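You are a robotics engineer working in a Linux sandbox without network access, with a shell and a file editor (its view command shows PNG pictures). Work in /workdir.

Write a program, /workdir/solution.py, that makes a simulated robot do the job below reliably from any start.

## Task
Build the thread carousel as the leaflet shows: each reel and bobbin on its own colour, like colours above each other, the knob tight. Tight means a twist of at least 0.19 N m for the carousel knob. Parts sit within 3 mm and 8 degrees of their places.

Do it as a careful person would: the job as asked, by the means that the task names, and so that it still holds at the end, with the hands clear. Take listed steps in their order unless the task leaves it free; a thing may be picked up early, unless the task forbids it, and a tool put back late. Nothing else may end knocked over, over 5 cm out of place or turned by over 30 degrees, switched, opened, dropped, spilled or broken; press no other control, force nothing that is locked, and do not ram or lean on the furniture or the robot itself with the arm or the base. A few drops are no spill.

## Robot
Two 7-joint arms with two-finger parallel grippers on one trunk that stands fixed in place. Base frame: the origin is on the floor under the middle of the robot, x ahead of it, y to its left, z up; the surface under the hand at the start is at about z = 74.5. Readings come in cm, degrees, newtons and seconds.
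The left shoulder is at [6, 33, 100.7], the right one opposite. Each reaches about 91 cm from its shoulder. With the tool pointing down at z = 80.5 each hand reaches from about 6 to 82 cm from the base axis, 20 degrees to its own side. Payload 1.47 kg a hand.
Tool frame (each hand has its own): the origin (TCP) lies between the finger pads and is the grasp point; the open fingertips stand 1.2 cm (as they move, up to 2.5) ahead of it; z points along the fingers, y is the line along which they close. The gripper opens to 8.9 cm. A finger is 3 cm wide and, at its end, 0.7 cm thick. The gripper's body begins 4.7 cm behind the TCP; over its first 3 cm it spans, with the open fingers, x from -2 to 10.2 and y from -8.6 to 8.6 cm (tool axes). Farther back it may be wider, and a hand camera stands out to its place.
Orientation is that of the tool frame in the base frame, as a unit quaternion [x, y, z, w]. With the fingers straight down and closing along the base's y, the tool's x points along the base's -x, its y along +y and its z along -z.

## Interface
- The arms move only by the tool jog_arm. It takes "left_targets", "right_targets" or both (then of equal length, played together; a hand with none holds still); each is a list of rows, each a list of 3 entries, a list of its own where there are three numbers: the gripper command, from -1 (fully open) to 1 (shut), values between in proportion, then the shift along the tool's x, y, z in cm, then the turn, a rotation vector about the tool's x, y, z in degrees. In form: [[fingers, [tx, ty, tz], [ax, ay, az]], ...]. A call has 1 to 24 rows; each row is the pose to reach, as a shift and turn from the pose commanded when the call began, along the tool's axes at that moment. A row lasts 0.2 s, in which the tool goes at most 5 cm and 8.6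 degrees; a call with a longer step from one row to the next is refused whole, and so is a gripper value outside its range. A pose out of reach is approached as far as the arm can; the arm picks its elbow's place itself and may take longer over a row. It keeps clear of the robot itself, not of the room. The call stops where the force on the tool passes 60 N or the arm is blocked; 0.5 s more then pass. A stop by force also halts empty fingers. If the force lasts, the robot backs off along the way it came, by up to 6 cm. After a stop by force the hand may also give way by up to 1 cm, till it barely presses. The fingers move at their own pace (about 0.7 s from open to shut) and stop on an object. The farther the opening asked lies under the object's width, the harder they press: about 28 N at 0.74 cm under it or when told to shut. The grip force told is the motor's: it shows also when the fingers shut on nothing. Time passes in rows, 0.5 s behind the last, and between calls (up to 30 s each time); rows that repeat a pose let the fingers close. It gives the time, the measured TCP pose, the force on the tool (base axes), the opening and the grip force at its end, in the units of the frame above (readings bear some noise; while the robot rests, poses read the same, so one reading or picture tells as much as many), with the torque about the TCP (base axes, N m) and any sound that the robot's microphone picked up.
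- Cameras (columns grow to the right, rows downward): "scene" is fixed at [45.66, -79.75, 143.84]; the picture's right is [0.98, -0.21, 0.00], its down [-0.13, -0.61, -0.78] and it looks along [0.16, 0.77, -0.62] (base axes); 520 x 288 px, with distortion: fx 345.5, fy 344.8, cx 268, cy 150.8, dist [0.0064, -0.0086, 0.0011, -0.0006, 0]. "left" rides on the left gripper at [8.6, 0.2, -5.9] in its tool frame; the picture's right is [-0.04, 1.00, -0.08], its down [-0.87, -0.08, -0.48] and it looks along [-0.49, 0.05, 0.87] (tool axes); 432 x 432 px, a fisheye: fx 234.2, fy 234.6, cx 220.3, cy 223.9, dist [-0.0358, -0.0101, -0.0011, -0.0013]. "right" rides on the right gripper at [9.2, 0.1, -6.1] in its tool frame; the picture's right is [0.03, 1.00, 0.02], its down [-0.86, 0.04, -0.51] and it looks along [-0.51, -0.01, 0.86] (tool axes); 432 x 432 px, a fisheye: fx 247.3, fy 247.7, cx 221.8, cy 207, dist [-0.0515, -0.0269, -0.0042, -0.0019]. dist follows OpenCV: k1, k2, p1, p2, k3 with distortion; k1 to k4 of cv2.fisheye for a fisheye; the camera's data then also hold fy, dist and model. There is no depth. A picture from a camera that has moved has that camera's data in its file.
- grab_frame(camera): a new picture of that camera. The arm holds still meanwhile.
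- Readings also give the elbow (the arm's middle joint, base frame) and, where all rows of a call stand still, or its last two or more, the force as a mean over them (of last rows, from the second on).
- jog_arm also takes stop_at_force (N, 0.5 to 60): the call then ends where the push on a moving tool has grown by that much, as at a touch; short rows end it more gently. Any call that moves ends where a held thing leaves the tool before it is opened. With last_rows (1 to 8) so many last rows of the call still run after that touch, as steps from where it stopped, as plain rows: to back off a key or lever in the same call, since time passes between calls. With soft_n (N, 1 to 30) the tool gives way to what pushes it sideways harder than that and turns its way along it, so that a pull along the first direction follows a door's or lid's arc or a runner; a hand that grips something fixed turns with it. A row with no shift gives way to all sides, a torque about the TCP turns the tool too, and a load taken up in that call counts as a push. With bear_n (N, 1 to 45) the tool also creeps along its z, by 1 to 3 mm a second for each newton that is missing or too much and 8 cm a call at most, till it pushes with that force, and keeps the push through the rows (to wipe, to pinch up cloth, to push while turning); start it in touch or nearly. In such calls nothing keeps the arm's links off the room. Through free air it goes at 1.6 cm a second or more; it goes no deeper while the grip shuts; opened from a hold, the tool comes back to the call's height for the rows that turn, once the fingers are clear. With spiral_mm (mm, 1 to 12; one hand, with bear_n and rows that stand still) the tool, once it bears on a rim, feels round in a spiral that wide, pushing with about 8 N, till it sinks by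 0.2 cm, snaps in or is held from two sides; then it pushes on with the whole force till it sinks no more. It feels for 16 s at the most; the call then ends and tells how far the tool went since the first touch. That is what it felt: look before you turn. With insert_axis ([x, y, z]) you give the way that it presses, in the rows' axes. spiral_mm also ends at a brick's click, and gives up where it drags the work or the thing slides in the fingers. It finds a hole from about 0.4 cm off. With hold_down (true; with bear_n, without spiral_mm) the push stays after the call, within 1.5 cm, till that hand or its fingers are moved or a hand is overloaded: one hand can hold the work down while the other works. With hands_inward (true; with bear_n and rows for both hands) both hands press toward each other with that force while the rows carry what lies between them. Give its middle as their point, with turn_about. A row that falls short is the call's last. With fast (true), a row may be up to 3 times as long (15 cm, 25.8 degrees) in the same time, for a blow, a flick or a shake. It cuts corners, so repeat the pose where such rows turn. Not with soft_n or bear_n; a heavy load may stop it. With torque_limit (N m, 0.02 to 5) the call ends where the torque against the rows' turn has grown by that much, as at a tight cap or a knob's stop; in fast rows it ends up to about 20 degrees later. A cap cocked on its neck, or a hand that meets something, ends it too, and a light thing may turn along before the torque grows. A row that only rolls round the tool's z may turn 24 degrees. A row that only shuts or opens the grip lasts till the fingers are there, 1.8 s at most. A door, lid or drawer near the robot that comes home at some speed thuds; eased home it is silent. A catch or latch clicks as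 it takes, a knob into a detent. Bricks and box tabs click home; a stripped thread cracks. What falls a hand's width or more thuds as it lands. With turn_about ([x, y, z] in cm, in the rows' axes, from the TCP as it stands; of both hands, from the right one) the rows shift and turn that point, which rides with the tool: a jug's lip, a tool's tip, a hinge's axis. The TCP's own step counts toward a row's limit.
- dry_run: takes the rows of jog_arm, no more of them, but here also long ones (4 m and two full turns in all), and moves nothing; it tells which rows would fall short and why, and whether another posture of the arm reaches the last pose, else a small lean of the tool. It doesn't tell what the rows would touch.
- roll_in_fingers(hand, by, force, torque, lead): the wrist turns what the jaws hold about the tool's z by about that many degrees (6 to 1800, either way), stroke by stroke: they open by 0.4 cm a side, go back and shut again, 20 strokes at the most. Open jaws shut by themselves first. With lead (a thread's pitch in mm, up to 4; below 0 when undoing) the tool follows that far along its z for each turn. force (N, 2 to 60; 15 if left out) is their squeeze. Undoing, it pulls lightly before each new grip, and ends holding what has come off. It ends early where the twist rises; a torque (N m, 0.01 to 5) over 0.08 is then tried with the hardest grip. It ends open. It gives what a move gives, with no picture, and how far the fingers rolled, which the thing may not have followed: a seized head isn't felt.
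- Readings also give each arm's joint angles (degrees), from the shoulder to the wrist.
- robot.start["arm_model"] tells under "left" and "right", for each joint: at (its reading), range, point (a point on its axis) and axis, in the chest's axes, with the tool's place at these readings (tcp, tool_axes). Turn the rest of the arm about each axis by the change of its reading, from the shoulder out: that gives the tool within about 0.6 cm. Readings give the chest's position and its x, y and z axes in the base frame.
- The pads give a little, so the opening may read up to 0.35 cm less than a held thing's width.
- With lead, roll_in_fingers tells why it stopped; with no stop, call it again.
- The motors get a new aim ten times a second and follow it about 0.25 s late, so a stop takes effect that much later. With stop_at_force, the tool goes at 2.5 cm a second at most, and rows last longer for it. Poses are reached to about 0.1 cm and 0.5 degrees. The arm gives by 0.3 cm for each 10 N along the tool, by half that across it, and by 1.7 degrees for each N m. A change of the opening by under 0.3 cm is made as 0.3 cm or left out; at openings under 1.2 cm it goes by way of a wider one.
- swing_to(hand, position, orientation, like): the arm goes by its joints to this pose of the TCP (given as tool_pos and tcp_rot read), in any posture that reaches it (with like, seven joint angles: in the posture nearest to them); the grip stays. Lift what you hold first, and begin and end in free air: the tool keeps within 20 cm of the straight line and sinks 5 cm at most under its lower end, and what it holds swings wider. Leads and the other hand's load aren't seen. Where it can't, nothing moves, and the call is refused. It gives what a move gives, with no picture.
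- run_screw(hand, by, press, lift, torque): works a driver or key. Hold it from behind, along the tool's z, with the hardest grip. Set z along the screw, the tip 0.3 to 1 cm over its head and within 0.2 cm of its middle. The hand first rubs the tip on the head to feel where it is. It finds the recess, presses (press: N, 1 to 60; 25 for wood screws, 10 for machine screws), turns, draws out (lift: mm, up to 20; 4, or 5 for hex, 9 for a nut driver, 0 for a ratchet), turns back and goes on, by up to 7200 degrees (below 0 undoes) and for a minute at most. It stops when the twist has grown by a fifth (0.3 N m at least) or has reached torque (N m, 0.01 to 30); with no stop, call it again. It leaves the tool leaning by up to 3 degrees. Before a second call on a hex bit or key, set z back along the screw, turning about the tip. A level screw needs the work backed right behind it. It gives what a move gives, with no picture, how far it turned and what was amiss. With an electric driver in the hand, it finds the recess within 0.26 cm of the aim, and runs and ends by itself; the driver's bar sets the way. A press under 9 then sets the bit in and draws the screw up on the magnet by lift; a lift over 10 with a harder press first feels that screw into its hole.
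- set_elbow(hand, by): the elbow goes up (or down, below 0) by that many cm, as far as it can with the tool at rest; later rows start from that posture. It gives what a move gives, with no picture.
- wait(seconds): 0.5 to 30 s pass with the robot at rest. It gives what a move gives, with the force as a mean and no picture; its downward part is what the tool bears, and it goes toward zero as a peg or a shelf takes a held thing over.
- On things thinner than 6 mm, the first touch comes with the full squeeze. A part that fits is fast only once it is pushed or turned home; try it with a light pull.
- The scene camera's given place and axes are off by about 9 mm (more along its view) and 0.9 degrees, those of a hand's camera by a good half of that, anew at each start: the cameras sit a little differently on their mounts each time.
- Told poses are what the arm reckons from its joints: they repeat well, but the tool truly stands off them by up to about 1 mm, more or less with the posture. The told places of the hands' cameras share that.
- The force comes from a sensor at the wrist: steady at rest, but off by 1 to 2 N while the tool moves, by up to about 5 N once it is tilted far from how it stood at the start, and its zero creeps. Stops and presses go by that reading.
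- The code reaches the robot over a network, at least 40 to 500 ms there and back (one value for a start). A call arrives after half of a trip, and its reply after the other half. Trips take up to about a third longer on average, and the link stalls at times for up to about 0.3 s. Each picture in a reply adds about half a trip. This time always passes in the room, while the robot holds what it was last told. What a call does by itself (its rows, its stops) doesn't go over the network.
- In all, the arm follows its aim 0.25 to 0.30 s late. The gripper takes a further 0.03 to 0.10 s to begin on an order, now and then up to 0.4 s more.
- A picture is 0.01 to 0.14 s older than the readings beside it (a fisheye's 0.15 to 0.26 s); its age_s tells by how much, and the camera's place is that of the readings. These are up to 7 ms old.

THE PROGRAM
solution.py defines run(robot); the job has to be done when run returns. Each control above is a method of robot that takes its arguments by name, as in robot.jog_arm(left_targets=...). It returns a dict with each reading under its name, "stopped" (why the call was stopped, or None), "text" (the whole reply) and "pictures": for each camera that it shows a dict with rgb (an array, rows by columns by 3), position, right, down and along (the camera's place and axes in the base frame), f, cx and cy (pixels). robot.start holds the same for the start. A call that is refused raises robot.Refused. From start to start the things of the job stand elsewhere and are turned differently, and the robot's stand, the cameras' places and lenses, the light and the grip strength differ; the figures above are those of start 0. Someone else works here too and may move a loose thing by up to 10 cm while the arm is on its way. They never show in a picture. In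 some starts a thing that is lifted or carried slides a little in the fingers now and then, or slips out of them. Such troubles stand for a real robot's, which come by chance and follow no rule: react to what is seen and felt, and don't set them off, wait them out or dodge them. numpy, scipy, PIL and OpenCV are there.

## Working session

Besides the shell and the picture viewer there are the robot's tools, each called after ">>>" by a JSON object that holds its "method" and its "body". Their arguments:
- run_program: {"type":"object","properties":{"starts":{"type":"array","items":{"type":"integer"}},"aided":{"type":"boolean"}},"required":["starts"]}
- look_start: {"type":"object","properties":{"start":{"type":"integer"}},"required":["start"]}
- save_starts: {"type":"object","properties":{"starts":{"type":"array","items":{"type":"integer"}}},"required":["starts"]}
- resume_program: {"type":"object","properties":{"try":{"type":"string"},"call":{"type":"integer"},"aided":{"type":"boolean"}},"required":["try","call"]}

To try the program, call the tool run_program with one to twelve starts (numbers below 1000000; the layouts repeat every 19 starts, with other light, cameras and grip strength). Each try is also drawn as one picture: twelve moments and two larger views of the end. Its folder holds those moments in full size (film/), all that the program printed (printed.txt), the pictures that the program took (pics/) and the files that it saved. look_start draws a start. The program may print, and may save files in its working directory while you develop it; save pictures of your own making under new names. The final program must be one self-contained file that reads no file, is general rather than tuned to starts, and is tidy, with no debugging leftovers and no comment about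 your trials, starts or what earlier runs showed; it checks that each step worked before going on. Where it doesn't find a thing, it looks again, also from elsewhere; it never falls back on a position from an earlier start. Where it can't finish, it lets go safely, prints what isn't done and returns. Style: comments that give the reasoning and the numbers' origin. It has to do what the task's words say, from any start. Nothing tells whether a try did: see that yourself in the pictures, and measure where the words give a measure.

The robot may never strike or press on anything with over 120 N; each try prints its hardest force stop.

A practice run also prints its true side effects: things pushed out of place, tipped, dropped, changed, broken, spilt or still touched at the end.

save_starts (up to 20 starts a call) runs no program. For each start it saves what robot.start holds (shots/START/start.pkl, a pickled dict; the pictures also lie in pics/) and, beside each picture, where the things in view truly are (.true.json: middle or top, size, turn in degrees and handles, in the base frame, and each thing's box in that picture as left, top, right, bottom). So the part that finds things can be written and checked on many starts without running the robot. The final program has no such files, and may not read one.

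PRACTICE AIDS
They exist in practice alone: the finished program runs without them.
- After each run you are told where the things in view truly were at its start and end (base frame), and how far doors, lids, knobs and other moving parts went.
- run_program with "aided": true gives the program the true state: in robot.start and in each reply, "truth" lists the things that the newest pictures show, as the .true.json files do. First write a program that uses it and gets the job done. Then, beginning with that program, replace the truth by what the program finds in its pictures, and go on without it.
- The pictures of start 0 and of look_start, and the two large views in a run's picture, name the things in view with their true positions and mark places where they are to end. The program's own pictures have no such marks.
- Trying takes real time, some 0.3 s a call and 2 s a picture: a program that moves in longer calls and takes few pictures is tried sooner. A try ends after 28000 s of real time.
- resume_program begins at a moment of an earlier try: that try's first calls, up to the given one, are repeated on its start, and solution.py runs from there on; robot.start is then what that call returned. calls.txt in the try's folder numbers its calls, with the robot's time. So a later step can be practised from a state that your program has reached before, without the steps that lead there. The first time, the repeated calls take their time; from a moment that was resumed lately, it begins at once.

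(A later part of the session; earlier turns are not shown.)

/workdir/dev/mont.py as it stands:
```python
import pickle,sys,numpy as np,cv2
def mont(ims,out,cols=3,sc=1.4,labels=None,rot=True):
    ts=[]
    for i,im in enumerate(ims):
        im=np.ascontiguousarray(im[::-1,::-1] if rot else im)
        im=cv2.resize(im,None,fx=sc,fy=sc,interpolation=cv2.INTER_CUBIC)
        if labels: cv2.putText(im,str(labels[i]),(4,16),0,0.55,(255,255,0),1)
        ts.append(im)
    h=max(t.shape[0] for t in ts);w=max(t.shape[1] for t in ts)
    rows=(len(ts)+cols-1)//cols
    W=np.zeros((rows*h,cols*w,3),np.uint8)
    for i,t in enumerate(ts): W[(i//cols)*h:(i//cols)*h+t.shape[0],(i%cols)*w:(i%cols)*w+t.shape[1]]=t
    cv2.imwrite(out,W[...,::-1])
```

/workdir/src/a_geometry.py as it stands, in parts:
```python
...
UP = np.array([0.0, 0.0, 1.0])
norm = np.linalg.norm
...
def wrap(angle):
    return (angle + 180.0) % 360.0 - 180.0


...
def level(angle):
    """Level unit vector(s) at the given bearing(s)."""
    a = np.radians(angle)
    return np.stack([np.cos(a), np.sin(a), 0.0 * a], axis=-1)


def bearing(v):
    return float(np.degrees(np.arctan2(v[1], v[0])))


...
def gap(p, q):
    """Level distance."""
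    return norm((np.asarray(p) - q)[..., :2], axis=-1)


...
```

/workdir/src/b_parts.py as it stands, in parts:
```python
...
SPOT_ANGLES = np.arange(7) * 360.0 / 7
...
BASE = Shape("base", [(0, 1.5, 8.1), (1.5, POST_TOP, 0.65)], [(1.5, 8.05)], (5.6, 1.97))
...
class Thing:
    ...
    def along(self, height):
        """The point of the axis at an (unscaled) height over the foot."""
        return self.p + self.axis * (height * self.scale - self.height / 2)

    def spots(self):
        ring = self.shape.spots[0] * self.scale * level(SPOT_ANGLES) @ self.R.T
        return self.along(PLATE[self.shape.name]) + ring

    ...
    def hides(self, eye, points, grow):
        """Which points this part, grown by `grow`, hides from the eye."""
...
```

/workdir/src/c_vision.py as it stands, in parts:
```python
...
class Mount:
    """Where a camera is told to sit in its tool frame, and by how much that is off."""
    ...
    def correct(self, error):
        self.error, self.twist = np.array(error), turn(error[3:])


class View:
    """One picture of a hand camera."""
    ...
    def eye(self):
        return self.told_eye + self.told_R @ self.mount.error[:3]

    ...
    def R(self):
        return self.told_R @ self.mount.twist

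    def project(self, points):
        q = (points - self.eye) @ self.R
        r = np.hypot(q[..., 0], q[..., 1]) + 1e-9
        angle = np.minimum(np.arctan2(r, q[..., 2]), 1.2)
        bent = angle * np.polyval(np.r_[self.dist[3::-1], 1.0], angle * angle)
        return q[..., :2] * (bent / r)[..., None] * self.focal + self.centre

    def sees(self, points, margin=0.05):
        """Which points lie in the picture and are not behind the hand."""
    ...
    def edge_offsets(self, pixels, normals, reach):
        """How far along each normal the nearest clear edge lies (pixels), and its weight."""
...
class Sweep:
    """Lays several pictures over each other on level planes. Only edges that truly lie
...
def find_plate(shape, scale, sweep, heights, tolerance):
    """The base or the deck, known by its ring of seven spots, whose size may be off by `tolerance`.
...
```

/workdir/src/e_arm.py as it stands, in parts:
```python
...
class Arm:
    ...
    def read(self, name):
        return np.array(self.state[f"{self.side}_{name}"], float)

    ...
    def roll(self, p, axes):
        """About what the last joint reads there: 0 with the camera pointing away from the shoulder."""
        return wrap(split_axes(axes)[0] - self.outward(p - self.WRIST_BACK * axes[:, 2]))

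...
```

>>> {"method": "run_program", "body": {"starts": [12,13,14,15,16,17,18], "aided": true}}

```text
start 12: the program ran to its end; ended at 80 s after 52 calls; force stops 0; side effects: none; picture: runs/010_start12/film.png
truly, at the start (base frame, cm): carousel base middle [65.0, -6.2, 82.9], turned -97.0 degrees; orange cotton reel middle [75.2, 10.3, 78.1], turned 148.0 degrees; orange machine bobbin middle [56.9, 16.9, 75.7], turned -79.0 degrees; green cotton reel middle [83.1, 21.0, 78.1], turned 136.0 degrees; green machine bobbin middle [60.9, 17.8, 76.5], turned -168.0 degrees; yellow cotton reel middle [84.5, 4.6, 77.3], turned 88.0 degrees; yellow machine bobbin middle [62.2, 23.0, 76.5], turned 0.0 degrees; purple cotton reel middle [76.4, 17.4, 78.1], turned -112.0 degrees; purple machine bobbin middle [65.0, 26.8, 76.5], turned -136.0 degrees; red cotton reel middle [66.9, 34.0, 77.3], turned -137.0 degrees; red machine bobbin middle [76.8, 25.6, 76.5], turned 22.0 degrees; blue cotton reel middle [66.4, 16.0, 78.1], turned 64.0 degrees; blue machine bobbin middle [57.7, 23.7, 75.7], turned 105.0 degrees; black cotton reel middle [85.2, 12.5, 77.3], turned -66.0 degrees; black machine bobbin middle [70.5, 22.8, 76.5], turned -77.0 degrees; wooden spacer middle [70.9, 8.0, 79.8], turned -34.0 degrees
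truly, at the end (base frame, cm): carousel base middle [65.0, -6.2, 82.9], turned -97.0 degrees; orange cotton reel middle [75.2, 10.3, 78.1], turned 148.0 degrees; orange machine bobbin middle [56.9, 16.9, 75.7], turned -79.0 degrees; green cotton reel middle [83.1, 21.0, 78.1], turned 136.0 degrees; green machine bobbin middle [60.9, 17.8, 76.5], turned -168.0 degrees; yellow cotton reel middle [84.5, 4.6, 77.3], turned 88.0 degrees; yellow machine bobbin middle [62.2, 23.0, 76.5], turned 0.0 degrees; purple cotton reel middle [76.4, 17.4, 78.1], turned -112.0 degrees; purple machine bobbin middle [65.0, 26.8, 76.5], turned -136.0 degrees; red cotton reel middle [66.9, 34.0, 77.3], turned -137.0 degrees; red machine bobbin middle [76.8, 25.6, 76.5], turned 22.0 degrees; blue cotton reel middle [66.4, 16.0, 78.1], turned 64.0 degrees; blue machine bobbin middle [57.7, 23.7, 75.7], turned 105.0 degrees; black cotton reel middle [85.2, 12.5, 77.3], turned -66.0 degrees; black machine bobbin middle [70.5, 22.8, 76.5], turned -77.0 degrees; wooden spacer middle [70.9, 8.0, 79.8], turned -34.0 degrees
base [63.71 -6.58 84.18] 0.9394831821178071
real 64.63519835472107

start 13: the program ran to its end; ended at 93 s after 52 calls; force stops 0; side effects: none; picture: runs/010_start13/film.png
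truly, at the start (base frame, cm): carousel base middle [55.4, -1.8, 81.8], turned 90.0 degrees; orange cotton reel middle [57.9, 30.7, 77.2], turned 106.0 degrees; orange machine bobbin middle [51.8, 30.5, 75.6], turned -62.0 degrees; green cotton reel middle [60.6, 21.0, 77.2], turned 124.0 degrees; green machine bobbin middle [46.5, 30.4, 75.6], turned 174.0 degrees; yellow cotton reel middle [69.5, 8.6, 76.5], turned 25.0 degrees; yellow machine bobbin middle [62.7, 13.7, 75.6], turned -32.0 degrees; blue cotton reel middle [53.0, 16.5, 77.2], turned -93.0 degrees; blue machine bobbin middle [43.5, 24.9, 74.8], turned 113.0 degrees; purple cotton reel middle [61.8, 27.5, 77.2], turned 171.0 degrees; purple machine bobbin middle [51.4, 21.5, 75.6], turned 114.0 degrees; red cotton reel middle [71.9, 23.9, 76.5], turned -47.0 degrees; red machine bobbin middle [57.2, 27.8, 75.6], turned 88.0 degrees; black cotton reel middle [71.0, 15.8, 76.8], turned 103.0 degrees; black machine bobbin middle [48.2, 20.8, 75.6], turned 160.0 degrees; wooden spacer middle [65.0, 32.0, 78.8], turned -118.0 degrees
truly, at the end (base frame, cm): carousel base middle [55.4, -1.8, 81.8], turned 90.0 degrees; orange cotton reel middle [57.9, 30.7, 77.2], turned 106.0 degrees; orange machine bobbin middle [51.8, 30.5, 75.6], turned -62.0 degrees; green cotton reel middle [60.6, 21.0, 77.2], turned 124.0 degrees; green machine bobbin middle [46.5, 30.4, 75.6], turned 174.0 degrees; yellow cotton reel middle [69.5, 8.6, 76.5], turned 25.0 degrees; yellow machine bobbin middle [62.7, 13.7, 75.6], turned -32.0 degrees; blue cotton reel middle [53.0, 16.5, 77.2], turned -93.0 degrees; blue machine bobbin middle [43.5, 24.9, 74.8], turned 113.0 degrees; purple cotton reel middle [61.8, 27.5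, 77.2], turned 171.0 degrees; purple machine bobbin middle [51.4, 21.5, 75.6], turned 114.0 degrees; red cotton reel middle [71.9, 23.9, 76.5], turned -47.0 degrees; red machine bobbin middle [57.2, 27.8, 75.6], turned 88.0 degrees; black cotton reel middle [71.0, 15.8, 76.8], turned 103.0 degrees; black machine bobbin middle [48.2, 20.8, 75.6], turned 160.0 degrees; wooden spacer middle [65.0, 32.0, 78.8], turned -118.0 degrees
base [55.89 -1.81 82.8 ] 0.9682507202681442
real 71.08757328987122

start 14: the program ran to its end; ended at 80 s after 52 calls; force stops 0; side effects: none; picture: runs/010_start14/film.png
truly, at the start (base frame, cm): carousel base middle [57.9, -7.5, 81.9], turned -166.0 degrees; blue cotton reel middle [77.0, 5.9, 76.6], turned 18.0 degrees; blue machine bobbin middle [50.4, 28.1, 75.0], turned -132.0 degrees; green cotton reel middle [67.3, 19.3, 77.3], turned 108.0 degrees; green machine bobbin middle [60.7, 17.3, 75.7], turned 59.0 degrees; yellow cotton reel middle [75.1, 25.6, 77.3], turned 2.0 degrees; yellow machine bobbin middle [57.6, 21.8, 75.7], turned 17.0 degrees; red cotton reel middle [73.2, 21.0, 77.3], turned 64.0 degrees; red machine bobbin middle [56.1, 14.6, 75.7], turned 152.0 degrees; orange cotton reel middle [70.8, 16.7, 77.3], turned -54.0 degrees; orange machine bobbin middle [77.6, 19.0, 75.0], turned -160.0 degrees; purple cotton reel middle [66.9, 25.7, 77.3], turned -72.0 degrees; purple machine bobbin middle [59.1, 29.1, 75.7], turned 142.0 degrees; black cotton reel middle [64.5, 15.1, 77.3], turned 74.0 degrees; black machine bobbin middle [54.5, 20.5, 75.7], turned -5.0 degrees; wooden spacer middle [49.4, 13.6, 78.2], turned 25.0 degrees
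truly, at the end (base frame, cm): carousel base middle [57.9, -7.5, 81.9], turned -166.0 degrees; blue cotton reel middle [77.0, 5.9, 76.6], turned 18.0 degrees; blue machine bobbin middle [50.4, 28.1, 75.0], turned -132.0 degrees; green cotton reel middle [67.3, 19.3, 77.3], turned 108.0 degrees; green machine bobbin middle [60.7, 17.3, 75.7], turned 59.0 degrees; yellow cotton reel middle [75.1, 25.6, 77.3], turned 2.0 degrees; yellow machine bobbin middle [57.6, 21.8, 75.7], turned 17.0 degrees; red cotton reel middle [73.2, 21.0, 77.3], turned 64.0 degrees; red machine bobbin middle [56.1, 14.6, 75.7], turned 152.0 degrees; orange cotton reel middle [70.8, 16.7, 77.3], turned -54.0 degrees; orange machine bobbin middle [77.6, 19.0, 75.0], turned -160.0 degrees; purple cotton reel middle [66.9, 25.7, 77.3], turned -72.0 degrees; purple machine bobbin middle [59.1, 29.1, 75.7], turned 142.0 degrees; black cotton reel middle [64.5, 15.1, 77.3], turned 74.0 degrees; black machine bobbin middle [54.5, 20.5, 75.7], turned -5.0 degrees; wooden spacer middle [49.4, 13.6, 78.2], turned 25.0 degrees
base [58.16 -7.03 81.49] 0.9610675341628924
real 63.32959270477295

start 15: the program ran to its end; ended at 73 s after 52 calls; force stops 0; side effects: none; picture: runs/010_start15/film.png
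truly, at the start (base frame, cm): carousel base middle [66.0, 4.8, 82.8], turned 105.0 degrees; orange cotton reel middle [59.4, 38.2, 78.3], turned 92.0 degrees; orange machine bobbin middle [74.7, 21.0, 75.9], turned 21.0 degrees; red cotton reel middle [69.2, 39.6, 78.3], turned 60.0 degrees; red machine bobbin middle [54.9, 27.4, 76.7], turned -110.0 degrees; yellow cotton reel middle [46.0, 40.5, 77.5], turned 170.0 degrees; yellow machine bobbin middle [50.9, 34.7, 76.7], turned -110.0 degrees; purple cotton reel middle [60.1, 27.1, 78.3], turned 114.0 degrees; purple machine bobbin middle [55.7, 37.5, 76.7], turned 137.0 degrees; green cotton reel middle [58.0, 33.2, 78.3], turned -100.0 degrees; green machine bobbin middle [51.0, 38.3, 76.7], turned -43.0 degrees; blue cotton reel middle [59.6, 21.2, 78.3], turned 1.0 degrees; blue machine bobbin middle [48.5, 21.6, 76.7], turned -132.0 degrees; black cotton reel middle [72.2, 30.2, 77.5], turned 88.0 degrees; black machine bobbin middle [49.3, 23.5, 76.7], turned -122.0 degrees; wooden spacer middle [73.2, 35.0, 79.1], turned 22.0 degrees
truly, at the end (base frame, cm): carousel base middle [66.0, 4.8, 82.8], turned 105.0 degrees; orange cotton reel middle [59.4, 38.2, 78.3], turned 92.0 degrees; orange machine bobbin middle [74.7, 21.0, 75.9], turned 21.0 degrees; red cotton reel middle [69.2, 39.6, 78.3], turned 60.0 degrees; red machine bobbin middle [54.9, 27.4, 76.7], turned -110.0 degrees; yellow cotton reel middle [46.0, 40.5, 77.5], turned 170.0 degrees; yellow machine bobbin middle [50.9, 34.7, 76.7], turned -110.0 degrees; purple cotton reel middle [60.1, 27.1, 78.3], turned 114.0 degrees; purple machine bobbin middle [55.7, 37.5, 76.7], turned 137.0 degrees; green cotton reel middle [58.0, 33.2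, 78.3], turned -100.0 degrees; green machine bobbin middle [51.0, 38.3, 76.7], turned -43.0 degrees; blue cotton reel middle [59.6, 21.2, 78.3], turned 1.0 degrees; blue machine bobbin middle [48.5, 21.6, 76.7], turned -132.0 degrees; black cotton reel middle [72.2, 30.2, 77.5], turned 88.0 degrees; black machine bobbin middle [49.3, 23.5, 76.7], turned -122.0 degrees; wooden spacer middle [73.2, 35.0, 79.1], turned 22.0 degrees
base [65.12  3.9  83.27] 0.9479380244431365
real 61.32184028625488

start 16: the program ran to its end; ended at 70 s after 52 calls; force stops 0; side effects: none; picture: runs/010_start16/film.png
truly, at the start (base frame, cm): carousel base middle [58.0, -0.2, 81.3], turned 143.0 degrees; orange cotton reel middle [63.5, 29.5, 76.8], turned 145.0 degrees; orange machine bobbin middle [58.1, 29.5, 75.2], turned -70.0 degrees; green cotton reel middle [60.0, 23.9, 76.8], turned 175.0 degrees; green machine bobbin middle [54.7, 24.8, 75.2], turned -102.0 degrees; yellow cotton reel middle [67.7, 25.4, 76.8], turned -58.0 degrees; yellow machine bobbin middle [57.4, 34.1, 75.2], turned -158.0 degrees; blue cotton reel middle [77.2, 35.3, 76.0], turned 134.0 degrees; blue machine bobbin middle [48.7, 18.5, 74.5], turned 121.0 degrees; purple cotton reel middle [73.1, 20.2, 76.8], turned 9.0 degrees; purple machine bobbin middle [60.5, 38.4, 74.5], turned -83.0 degrees; red cotton reel middle [78.8, 30.1, 75.3], turned 92.0 degrees; red machine bobbin middle [55.9, 17.3, 75.2], turned 170.0 degrees; black cotton reel middle [64.8, 33.8, 76.8], turned 90.0 degrees; black machine bobbin middle [54.9, 28.9, 75.2], turned -33.0 degrees; wooden spacer middle [62.3, 17.4, 78.3], turned 53.0 degrees
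truly, at the end (base frame, cm): carousel base middle [58.0, -0.2, 81.3], turned 143.0 degrees; orange cotton reel middle [63.5, 29.5, 76.8], turned 145.0 degrees; orange machine bobbin middle [58.1, 29.5, 75.2], turned -70.0 degrees; green cotton reel middle [60.0, 23.9, 76.8], turned 175.0 degrees; green machine bobbin middle [54.7, 24.8, 75.2], turned -102.0 degrees; yellow cotton reel middle [67.7, 25.4, 76.8], turned -58.0 degrees; yellow machine bobbin middle [57.4, 34.1, 75.2], turned -158.0 degrees; blue cotton reel middle [77.2, 35.3, 76.0], turned 134.0 degrees; blue machine bobbin middle [48.7, 18.5, 74.5], turned 121.0 degrees; purple cotton reel middle [73.1, 20.2, 76.8], turned 9.0 degrees; purple machine bobbin middle [60.5, 38.4, 74.5], turned -83.0 degrees; red cotton reel middle [78.8, 30.1, 75.3], turned 92.0 degrees; red machine bobbin middle [55.9, 17.3, 75.2], turned 170.0 degrees; black cotton reel middle [64.8, 33.8, 76.8], turned 90.0 degrees; black machine bobbin middle [54.9, 28.9, 75.2], turned -33.0 degrees; wooden spacer middle [62.3, 17.4, 78.3], turned 53.0 degrees
base [58.62 -0.56 79.85] 0.9357587721255323
real 71.92295026779175

start 17: the program ran to its end; ended at 80 s after 52 calls; force stops 0; side effects: none; picture: runs/010_start17/film.png
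truly, at the start (base frame, cm): carousel base middle [73.4, -9.3, 83.1], turned 102.0 degrees; red cotton reel middle [58.6, 26.6, 77.7], turned 0.0 degrees; red machine bobbin middle [71.6, 12.1, 76.8], turned 7.0 degrees; orange cotton reel middle [76.4, 29.7, 78.5], turned 76.0 degrees; orange machine bobbin middle [66.8, 15.8, 76.8], turned -66.0 degrees; yellow cotton reel middle [86.5, 17.5, 77.7], turned -111.0 degrees; yellow machine bobbin middle [72.2, 26.7, 76.8], turned 156.0 degrees; green cotton reel middle [75.7, 15.5, 78.5], turned 5.0 degrees; green machine bobbin middle [64.3, 21.4, 76.8], turned 173.0 degrees; blue cotton reel middle [58.2, 14.8, 77.7], turned 13.0 degrees; blue machine bobbin middle [64.5, 29.1, 76.8], turned 83.0 degrees; purple cotton reel middle [75.8, 23.7, 78.5], turned 140.0 degrees; purple machine bobbin middle [67.8, 32.0, 76.8], turned 83.0 degrees; black cotton reel middle [83.7, 25.3, 78.5], turned 85.0 degrees; black machine bobbin middle [70.7, 22.3, 76.8], turned -77.0 degrees; wooden spacer middle [85.7, 8.6, 79.3], turned 50.0 degrees
truly, at the end (base frame, cm): carousel base middle [73.4, -9.3, 83.1], turned 102.0 degrees; red cotton reel middle [58.6, 26.6, 77.7], turned 0.0 degrees; red machine bobbin middle [71.6, 12.1, 76.8], turned 7.0 degrees; orange cotton reel middle [76.4, 29.7, 78.5], turned 76.0 degrees; yellow cotton reel middle [86.5, 17.5, 77.7], turned -111.0 degrees; yellow machine bobbin middle [72.2, 26.7, 76.8], turned 156.0 degrees; green cotton reel middle [75.7, 15.5, 78.5], turned 5.0 degrees; green machine bobbin middle [64.3, 21.4, 76.8], turned 173.0 degrees; blue cotton reel middle [58.2, 14.8, 77.7], turned 13.0 degrees; blue machine bobbin middle [64.5, 29.1, 76.8], turned 83.0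 degrees; purple cotton reel middle [75.8, 23.7, 78.5], turned 140.0 degrees; purple machine bobbin middle [67.8, 32.0, 76.8], turned 83.0 degrees; black cotton reel middle [83.7, 25.3, 78.5], turned 85.0 degrees; black machine bobbin middle [70.7, 22.3, 76.8], turned -77.0 degrees; wooden spacer middle [85.7, 8.6, 79.3], turned 50.0 degrees; bobbin deck middle [68.4, -36.0, 77.5], turned -159.0 degrees
base [72.66 -9.33 83.84] 0.9340086197620763
real 65.30108332633972

start 18: the program ran to its end; ended at 71 s after 52 calls; force stops 0; side effects: none; picture: runs/010_start18/film.png
truly, at the start (base frame, cm): carousel base middle [66.1, -4.1, 81.3], turned -54.0 degrees; orange cotton reel middle [65.8, 14.7, 76.9], turned -151.0 degrees; orange machine bobbin middle [55.4, 20.1, 75.3], turned -57.0 degrees; red cotton reel middle [63.3, 21.2, 76.9], turned 81.0 degrees; red machine bobbin middle [54.2, 15.1, 75.3], turned 83.0 degrees; yellow cotton reel middle [77.1, 7.3, 76.1], turned 163.0 degrees; yellow machine bobbin middle [57.9, 22.8, 75.3], turned -57.0 degrees; purple cotton reel middle [69.9, 19.2, 76.9], turned -61.0 degrees; purple machine bobbin middle [59.8, 25.5, 75.3], turned 102.0 degrees; green cotton reel middle [65.2, 28.5, 76.9], turned 149.0 degrees; green machine bobbin middle [60.8, 13.0, 75.3], turned 131.0 degrees; blue cotton reel middle [75.8, 29.7, 76.1], turned 131.0 degrees; blue machine bobbin middle [69.8, 28.6, 75.3], turned -98.0 degrees; black cotton reel middle [48.8, 14.8, 76.1], turned 79.0 degrees; black machine bobbin middle [54.7, 23.8, 75.3], turned -127.0 degrees; wooden spacer middle [76.6, 22.8, 77.7], turned 83.0 degrees
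truly, at the end (base frame, cm): carousel base middle [66.0, -13.1, 81.3], turned -51.0 degrees; orange cotton reel middle [65.8, 14.7, 76.9], turned -151.0 degrees; orange machine bobbin middle [55.4, 20.1, 75.3], turned -57.0 degrees; red cotton reel middle [63.3, 21.2, 76.9], turned 81.0 degrees; red machine bobbin middle [54.2, 15.1, 75.3], turned 83.0 degrees; yellow cotton reel middle [77.1, 7.3, 76.1], turned 163.0 degrees; yellow machine bobbin middle [57.9, 22.8, 75.3], turned -57.0 degrees; purple cotton reel middle [69.9, 19.2, 76.9], turned -61.0 degrees; purple machine bobbin middle [59.8, 25.5, 75.3], turned 102.0 degrees; green cotton reel middle [65.2, 28.5, 76.9], turned 149.0 degrees; green machine bobbin middle [60.8, 13.0, 75.3], turned 131.0 degrees; blue cotton reel middle [75.8, 29.7, 76.1], turned 131.0 degrees; blue machine bobbin middle [69.8, 28.6, 75.3], turned -98.0 degrees; black cotton reel middle [48.8, 14.8, 76.1], turned 79.0 degrees; black machine bobbin middle [54.7, 23.8, 75.3], turned -127.0 degrees; wooden spacer middle [76.6, 22.8, 77.7], turned 83.0 degrees
base [67.15 -4.06 80.14] 0.9172918907960246
real 61.43362760543823
```

```bash
cd /workdir && cat > dev/load.py <<'EOF'
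import pickle, glob, sys, time, os
sys.path.insert(0,'/workdir/dev')
from mont import mont
for f in sorted(glob.glob('/workdir/src/[a-z]_*.py')):
    exec(compile(open(f).read(), f, 'exec'))
np.set_printoptions(suppress=True, precision=2, linewidth=200)
def shots_of(k):
    d = k if isinstance(k,str) else ('/workdir/runs/009_start%d' if k < 12 else '/workdir/runs/010_start%d') % k
    return pickle.load(open(d + '/shots.pkl', 'rb'))
def views_of(S, keep_error=False):
    mounts = {}; V = []
    for i, s in enumerate(S):
        key = (s['side'], tuple(s['mount'][2])) if keep_error else s['side']
        if key not in mounts:
            m = Mount.__new__(Mount); m.eye, m.R = s['mount'][:2]; m.correct(s['mount'][2] if keep_error else np.zeros(6)); mounts[key] = m
        v = View(s['pic'], mounts[key], s['opening']); v.index = i; v.truth = s['truth']; v.side = s['side']; V.append(v)
    return V, mounts
EOF
python3 - <<'EOF'
exec(open('/workdir/dev/load.py').read())
S=shots_of(4)
print(S[8]['truth'][:3])
for k in range(19):
    S=shots_of(k); names={}
    for s in S:
        for t in s['truth'] or []: names[t['name']]=t
    print(k,len(names), [(n[:8],names[n]['middle'],names[n]['size']) for n in names if 'reel' not in n and 'machine' not in n and 'base' not in n and 'spacer' not in n][:7] if k<2 else '')
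S=shots_of(4)
mont([s['pic']['rgb'] for s in S[1:]],'view/m.png',cols=6,sc=0.75,labels=list(range(1,25)),rot=False)
EOF
```

```text
[{'name': 'carousel base', 'centre': [65.3, -0.9, 83.0], 'size': [16.8, 16.8, 15.6], 'yaw': -73.0, 'tilt': 0, 'foot_top_z': [75.2, 90.8]}, {'name': 'orange cotton reel', 'centre': [63.9, 17.8, 78.3], 'size': [3.1, 2.9, 4.5], 'yaw': 130.0, 'tilt': 0, 'foot_top_z': [76.0, 80.5]}, {'name': 'orange machine bobbin', 'centre': [80.7, 9.2, 75.8], 'size': [2.1, 2.1, 1.2], 'yaw': -5.0, 'tilt': 0, 'foot_top_z': [75.2, 76.4]}]
0 16 []
1 16 []
2 16 
3 16 
4 16 
5 16 
6 16 
7 16 
8 16 
9 16 
10 16 
11 16 
12 16 
13 17 
14 16 
15 16 
16 16 
17 16 
18 16 
```

View /workdir/view/m.png

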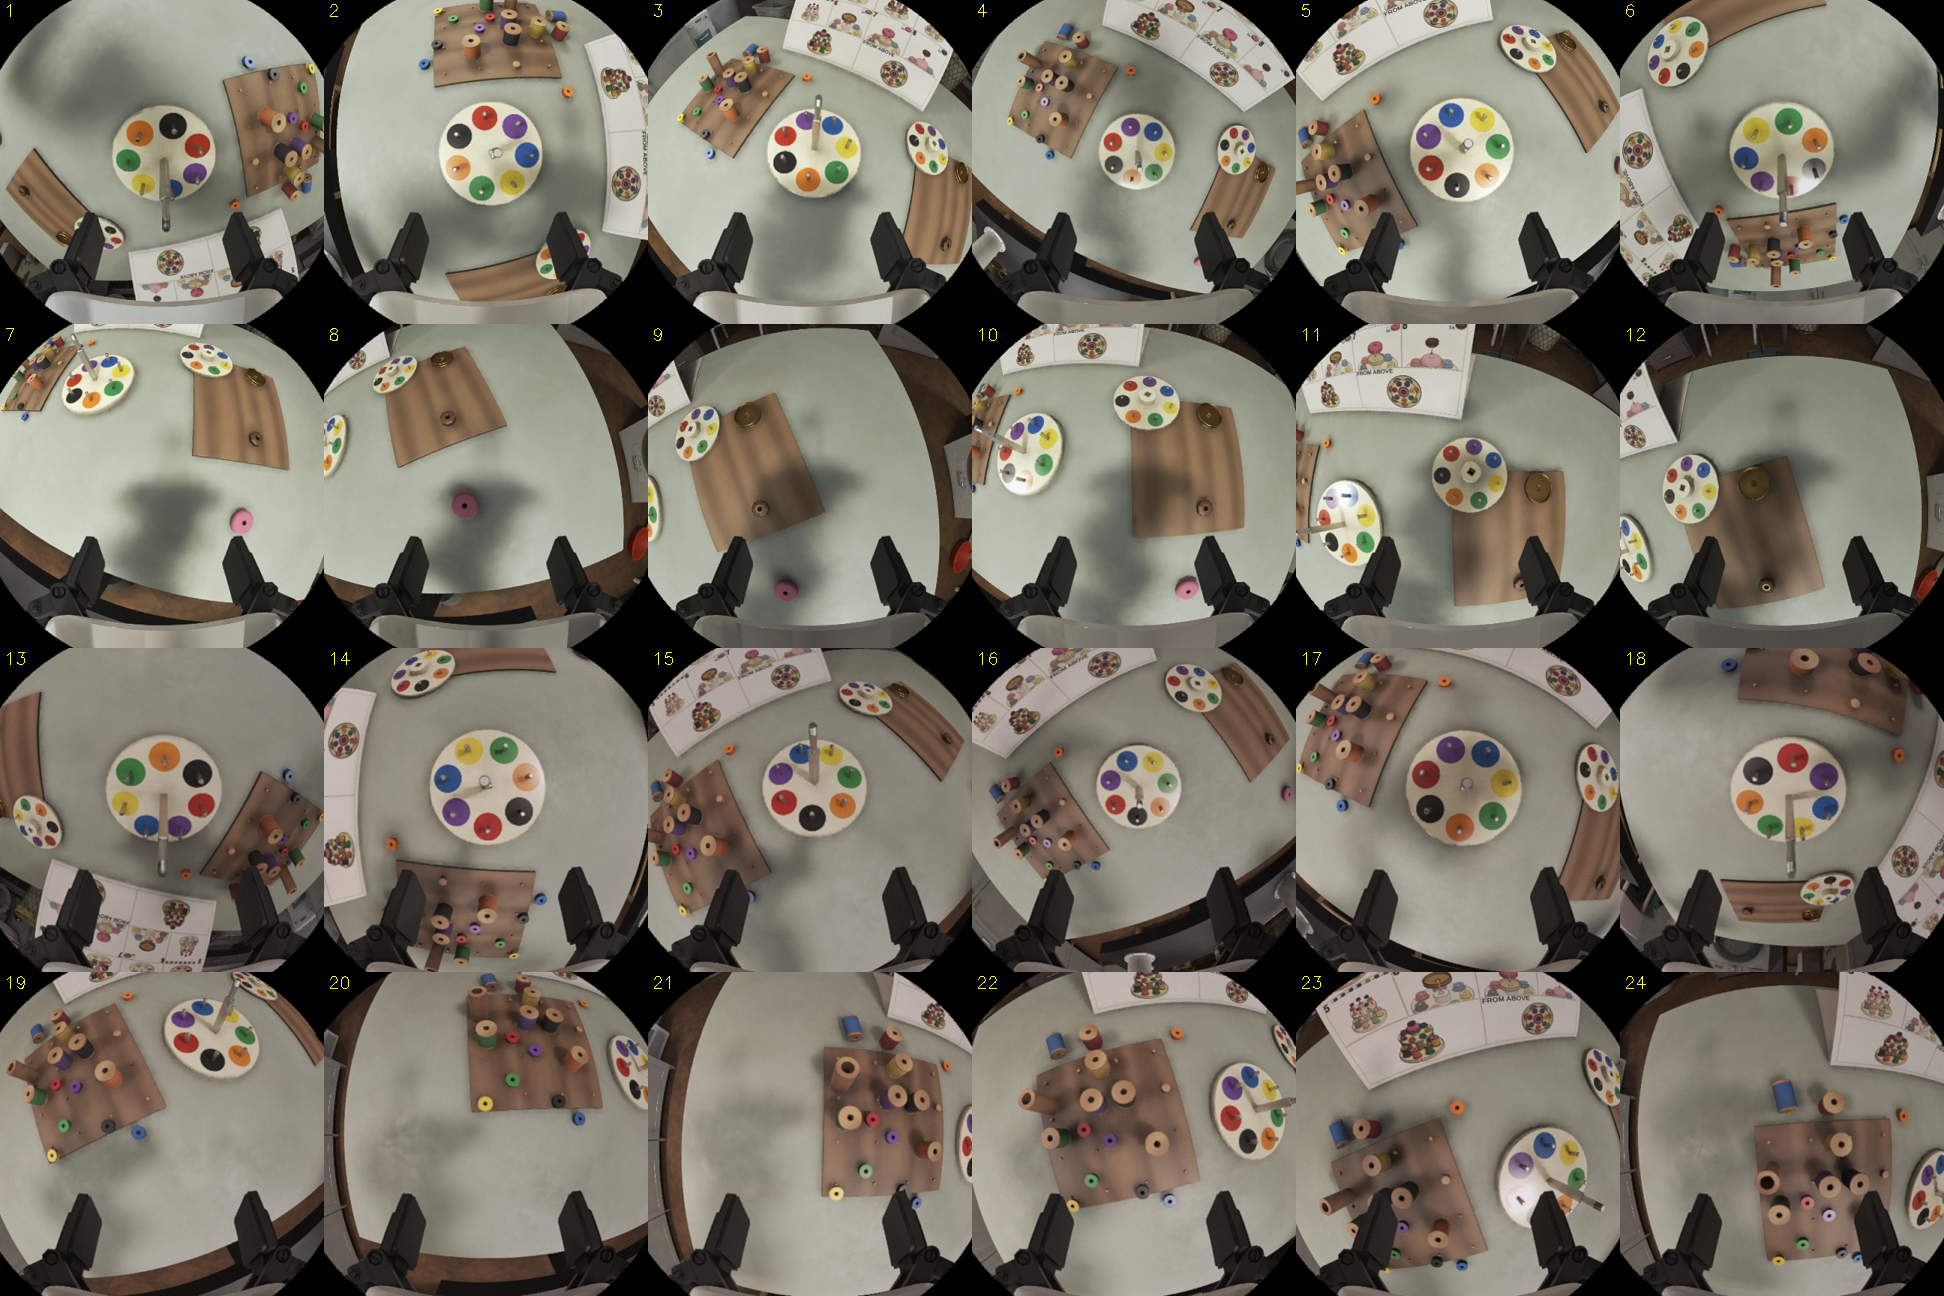

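```bash
cd /workdir && cat > dev/t_cal.py <<'EOF'
exec(open('/workdir/dev/load.py').read())
def spot_pixels(plate, view):
    angles = np.arange(0.0, 360.0, 8.0)
    found = []
    for spot in plate.spots():
        points = spot + plate.shape.spots[1] * plate.scale * level(angles) @ plate.R.T
        pixels, normals = view.normals(points, level(angles + 90) @ plate.R.T)
        offsets, weight = view.edge_offsets(pixels, normals, 2)
        weight = weight * (view.sees(points) & ~plate.hides(view.eye, points + 0.3 * UP, 0.15))
        rows, shift = np.c_[normals, np.ones(len(angles))], np.zeros(3)
        for _ in range(4):
            w = weight / (1 + ((offsets - rows @ shift) / 0.3) ** 2)
            shift = np.linalg.solve(rows.T @ (rows * w[:, None]) + 0.1 * np.eye(3), rows.T @ (w * offsets))
        found.append(np.r_[view.project(spot) + shift[:2], w.mean(), shift[2]])
    return np.array(found)
OBS={}
for k in range(19):
    S=shots_of(k); idx=list(range(0,7))+list(range(13,19))
    V,M=views_of([S[i] for i in idx]); t0=time.time()
    obs=[]; b=None
    for v in V:
        c=(65,-3) if b is None else b.p[:2]; r=30 if b is None else 20
        n=find_plate(BASE,1,Sweep([v],np.array(c)-r,np.array(c)+r),[76.1],.12)
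        if n is None or n.score<.6: print('miss',k,v.index); continue
        b=n; T=[t for t in v.truth if t['name']=='carousel base'][0]
        sp=spot_pixels(b,v); v.rgb=v.edges=None
        obs.append((v,b,sp,T))
    print(k,round(time.time()-t0,1),np.array([o[1].score for o in obs]),np.mean([o[2][:,2:] for o in obs],axis=(0,1)),len({tuple(o[3]['centre']) for o in obs}))
    OBS[k]=obs
pickle.dump(OBS,open('dev/obs.pkl','wb'))
EOF
python3 dev/t_cal.py
```

```text
0 1.7 [0.92 0.94 0.98 0.96 0.97 0.98 0.93 0.92 0.97 0.94 0.96 0.95 0.93] [0.76 0.07] 1
1 1.6 [0.95 0.95 0.97 0.96 0.98 0.96 0.95 0.94 0.97 0.95 0.98 0.97 0.96] [0.76 0.05] 1
2 1.6 [0.91 0.91 0.95 0.92 0.95 0.94 0.91 0.92 0.95 0.94 0.97 0.95 0.94] [0.72 0.08] 3
3 1.6 [0.95 0.96 0.99 0.98 0.97 0.99 0.95 0.95 0.99 0.96 0.99 0.98 0.96] [0.78 0.05] 1
4 1.6 [0.95 0.95 0.99 0.96 0.95 0.98 0.9  0.96 0.99 0.95 0.98 0.99 0.96] [0.76 0.07] 1
5 1.6 [0.94 0.93 0.99 0.96 0.9  0.98 0.92 0.96 0.99 0.96 0.96 0.99 0.95] [0.74 0.11] 1
6 1.6 [0.96 0.95 0.98 0.95 0.99 0.99 0.95 0.95 0.99 0.96 0.99 0.98 0.98] [0.76 0.07] 1
7 1.7 [0.93 0.94 0.98 0.95 0.97 0.97 0.95 0.93 0.96 0.94 0.96 0.95 0.96] [0.75 0.09] 1
8 1.6 [0.94 0.93 0.98 0.96 0.94 0.98 0.92 0.97 0.99 0.95 0.98 0.99 0.95] [0.74 0.08] 1
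9 1.6 [0.93 0.94 0.98 0.96 0.97 0.98 0.96 0.93 0.99 0.96 0.97 0.97 0.96] [0.78 0.01] 1
10 1.7 [0.95 0.95 0.98 0.95 0.94 0.97 0.93 0.95 0.98 0.96 0.99 0.97 0.97] [0.76 0.07] 1
11 1.7 [0.95 0.95 0.98 0.95 0.96 0.98 0.95 0.95 0.98 0.96 0.98 0.98 0.97] [0.77 0.05] 1
12 1.7 [0.94 0.94 0.97 0.95 0.98 0.97 0.96 0.94 0.97 0.95 0.98 0.97 0.95] [0.75 0.08] 1
13 1.6 [0.97 0.95 0.99 0.97 0.93 0.99 0.9  0.95 0.98 0.95 0.98 0.97 0.97] [0.76 0.04] 1
14 1.6 [0.96 0.95 0.98 0.95 0.97 0.98 0.94 0.97 0.98 0.96 0.98 0.98 0.95] [ 0.78 -0.  ] 1
15 1.6 [0.95 0.94 0.99 0.95 0.99 0.98 0.95 0.94 0.97 0.95 0.98 0.97 0.97] [0.75 0.07] 1
16 1.6 [0.94 0.94 0.98 0.94 0.92 0.97 0.91 0.94 0.97 0.96 0.97 0.97 0.96] [0.73 0.17] 1
17 1.6 [0.93 0.96 0.99 0.96 0.99 0.99 0.94 0.94 0.99 0.96 0.99 0.98 0.95] [0.77 0.01] 1
18 1.6 [0.92 0.93 0.96 0.95 0.95 0.98 0.98 0.95 0.98 0.96 0.95 0.98 0.96] [0.74 0.08] 3
```

```bash
cd /workdir && cat > dev/t_cal2.py <<'EOF'
exec(open('/workdir/dev/load.py').read())
OBS=pickle.load(open('dev/obs.pkl','rb'))
def ba(obs, wob=0.0, foc=False, table=None):
    m=obs[0][0].mount; b0=obs[-1][1]; yaw0=bearing(b0.R[:,0])
    data=[]
    for v,b,sp,T in obs:
        sh=int(round(wrap(bearing(b.R[:,0])-yaw0)/(360/7)))
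        data.append((v,np.roll(sp,sh,axis=0),v.focal.copy()))
    def res(x):
        m.correct(x[:6]); P=x[6:9]+5.6*x[10]*level(x[9]+SPOT_ANGLES)
        out=[x[:3]/.5,x[3:6]/.5,[x[11]/(0.02 if foc else 1e-6)]]
        for i,(v,sp,f) in enumerate(data):
            v.focal=f*(1+x[11])
            w=x[12+3*i:15+3*i] if wob else 0
            out.append(((v.project(P+w)-sp[:,:2])*sp[:,2:3]).ravel()/(0.08 if wob else .2))
            v.focal=f
        if wob: out.append(x[12:]/wob)
        return np.concatenate(out)
    x=np.r_[np.zeros(6),b0.along(1.5),yaw0,1,0,np.zeros(3*len(obs) if wob else 0)]
    r=least_squares(res,x,loss='soft_l1',f_scale=2); x=r.x
    return x, np.sqrt(np.mean(r.fun[7:7+14*len(obs)]**2))*(0.08 if wob else .2)
E=[]
for k,obs in OBS.items():
    row=[]
    for side in ('right','left'):
        o=[q for q in obs if q[0].side==side]; T=o[-1][3]; o=[q for q in o if norm(np.array(q[3]['centre'])-T['centre'])<.15]
        if len(o)<5: print(k,side,'few',len(o),[q[3]['centre'] for q in obs]); row+=[np.nan]*12; continue
        ts=np.mean([T['size'][0]/16.3,T['size'][2]/15.13])
        for wob,foc in ((0,0),(0.03,0),(0.03,1)):
            x,rms=ba(o,wob,foc)
            row+=[x[8]-1.5*x[10]-T['foot_top_z'][0],100*(x[10]/ts-1),rms if not foc else 100*x[11],gap(x[6:9],np.array(T['centre']))]
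    E.append(row); print(k,round(ts,3),np.array(row))
print(np.nanmean(E,0));print(np.nanstd(E,0))
EOF
python3 dev/t_cal2.py
```

```text
0 0.999 [ 0.07  0.98  0.07  0.05  0.06  0.45  0.04  0.05  0.07  0.89 -0.56  0.05  0.02 -0.4   0.13  0.1  -0.    0.28  0.05  0.12  0.   -0.15  0.67  0.11]
1 1.018 [ 0.11  0.51  0.08  0.07  0.12  0.38  0.05  0.06  0.12  0.34  0.07  0.06  0.1  -0.66  0.09  0.14  0.1  -0.6   0.05  0.14  0.1  -1.08  0.51  0.13]
2 1.024 [ 0.07  0.97  0.08  0.07  0.07  0.63  0.05  0.06  0.07  1.   -0.49  0.06  0.14 -0.34  0.1   0.18  0.14  0.38  0.05  0.11  0.14  0.27  0.15  0.11]
3 0.974 [ 0.06 -0.17  0.13  0.01  0.05  0.12  0.05  0.01  0.05 -0.24  0.42  0.01  0.09 -1.82  0.15  0.03  0.05 -0.23  0.04  0.04  0.07 -1.23  1.29  0.04]
4 1.031 [ 0.08 -0.01  0.09  0.08  0.07  0.24  0.05  0.08  0.07  0.63 -0.45  0.08 -0.14  0.9   0.14  0.13 -0.14  0.36  0.05  0.13 -0.13  1.35 -1.    0.13]
5 0.964 [ 0.11  0.14  0.18  0.08  0.09 -0.35  0.05  0.09  0.09 -0.22 -0.25  0.08  0.12  0.44  0.09  0.03  0.12  0.2   0.05  0.04  0.14  1.51 -1.31  0.03]
6 0.999 [ 0.05 -0.63  0.08  0.04  0.06  0.05  0.05  0.04  0.05 -1.02  1.19  0.05  0.1   1.19  0.09  0.15  0.09  0.53  0.04  0.16  0.09  0.74 -0.21  0.16]
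7 0.977 [ 0.12 -0.54  0.17  0.07  0.13 -0.03  0.05  0.08  0.13  0.57 -0.63  0.08  0.11  0.09  0.14  0.05  0.1  -0.24  0.05  0.06  0.1  -1.08  0.86  0.07]
8 1.018 [ 0.13  0.12  0.2   0.09  0.12 -0.17  0.06  0.08  0.12 -0.09 -0.21  0.08  0.03 -0.61  0.13  0.03  0.02 -0.52  0.05  0.05  0.02 -1.31  0.81  0.05]
9 0.999 [ 0.14 -0.43  0.09  0.09  0.15 -0.36  0.05  0.09  0.14 -0.57  0.32  0.09  0.16 -0.63  0.09  0.08  0.14 -0.73  0.05  0.09  0.14 -0.78  0.11  0.09]
10 1.005 [ 0.28 -0.71  0.13  0.09  0.28 -0.23  0.06  0.1   0.29 -0.6   0.6   0.1   0.08 -0.11  0.12  0.03  0.07  0.11  0.05  0.02  0.07  0.56 -0.46  0.02]
11 0.999 [0.13 0.41 0.13 0.09 0.1  0.26 0.05 0.08 0.1  0.15 0.23 0.08 0.05 0.05 0.08 0.08 0.03 0.12 0.05 0.08 0.03 0.05 0.07 0.08]
12 1.031 [ 0.02  0.54  0.11  0.06  0.02  0.32  0.05  0.07  0.03  1.05 -0.74  0.08  0.08  0.02  0.21  0.19  0.05 -0.33  0.05  0.19  0.06  0.73 -1.1   0.18]
13 0.999 [ 0.02  0.    0.06  0.09  0.03  0.06  0.05  0.1   0.03 -0.05  0.18  0.1   0.06 -0.04  0.13  0.06  0.07  0.08  0.05  0.06  0.07 -0.98  1.07  0.06]
14 0.993 [ 0.12  1.07  0.11  0.11  0.12  0.14  0.05  0.11  0.12  0.32 -0.22  0.11 -0.    0.84  0.12  0.08  0.   -0.02  0.05  0.08  0.   -0.3   0.28  0.08]
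15 0.986 [ 0.06 -0.15  0.09  0.04  0.06  0.56  0.05  0.03  0.06  0.56 -0.    0.03  0.12  0.29  0.11  0.09  0.13  0.09  0.05  0.09  0.12 -0.57  0.68  0.09]
16 0.97 [ 0.13 -0.18  0.08  0.04  0.13 -0.06  0.04  0.04  0.13 -0.34  0.41  0.04  0.15 -0.45  0.06  0.03  0.15 -0.45  0.04  0.03  0.15 -0.53  0.08  0.03]
17 1.018 [ 0.07  0.01  0.1   0.05  0.07  0.38  0.05  0.04  0.07  0.15  0.31  0.04 -0.04  0.77  0.1   0.04 -0.03  0.47  0.04  0.02 -0.03  0.52 -0.12  0.02]
18 0.964 [ 0.22 -1.06  0.08  0.11  0.21 -1.38  0.04  0.14  0.2  -0.9  -0.52  0.1   0.23 -1.68  0.23  0.25  0.19 -0.17  0.05  0.12  0.19  0.08 -0.27  0.1 ]
[ 0.1   0.05  0.11  0.07  0.1   0.05  0.05  0.07  0.1   0.09 -0.02  0.07  0.08 -0.11  0.12  0.09  0.07 -0.04  0.05  0.08  0.07 -0.12  0.11  0.08]
[0.06 0.58 0.04 0.03 0.06 0.44 0.   0.03 0.06 0.6  0.49 0.03 0.08 0.78 0.04 0.06 0.07 0.36 0.   0.05 0.07 0.84 0.71 0.05]
```

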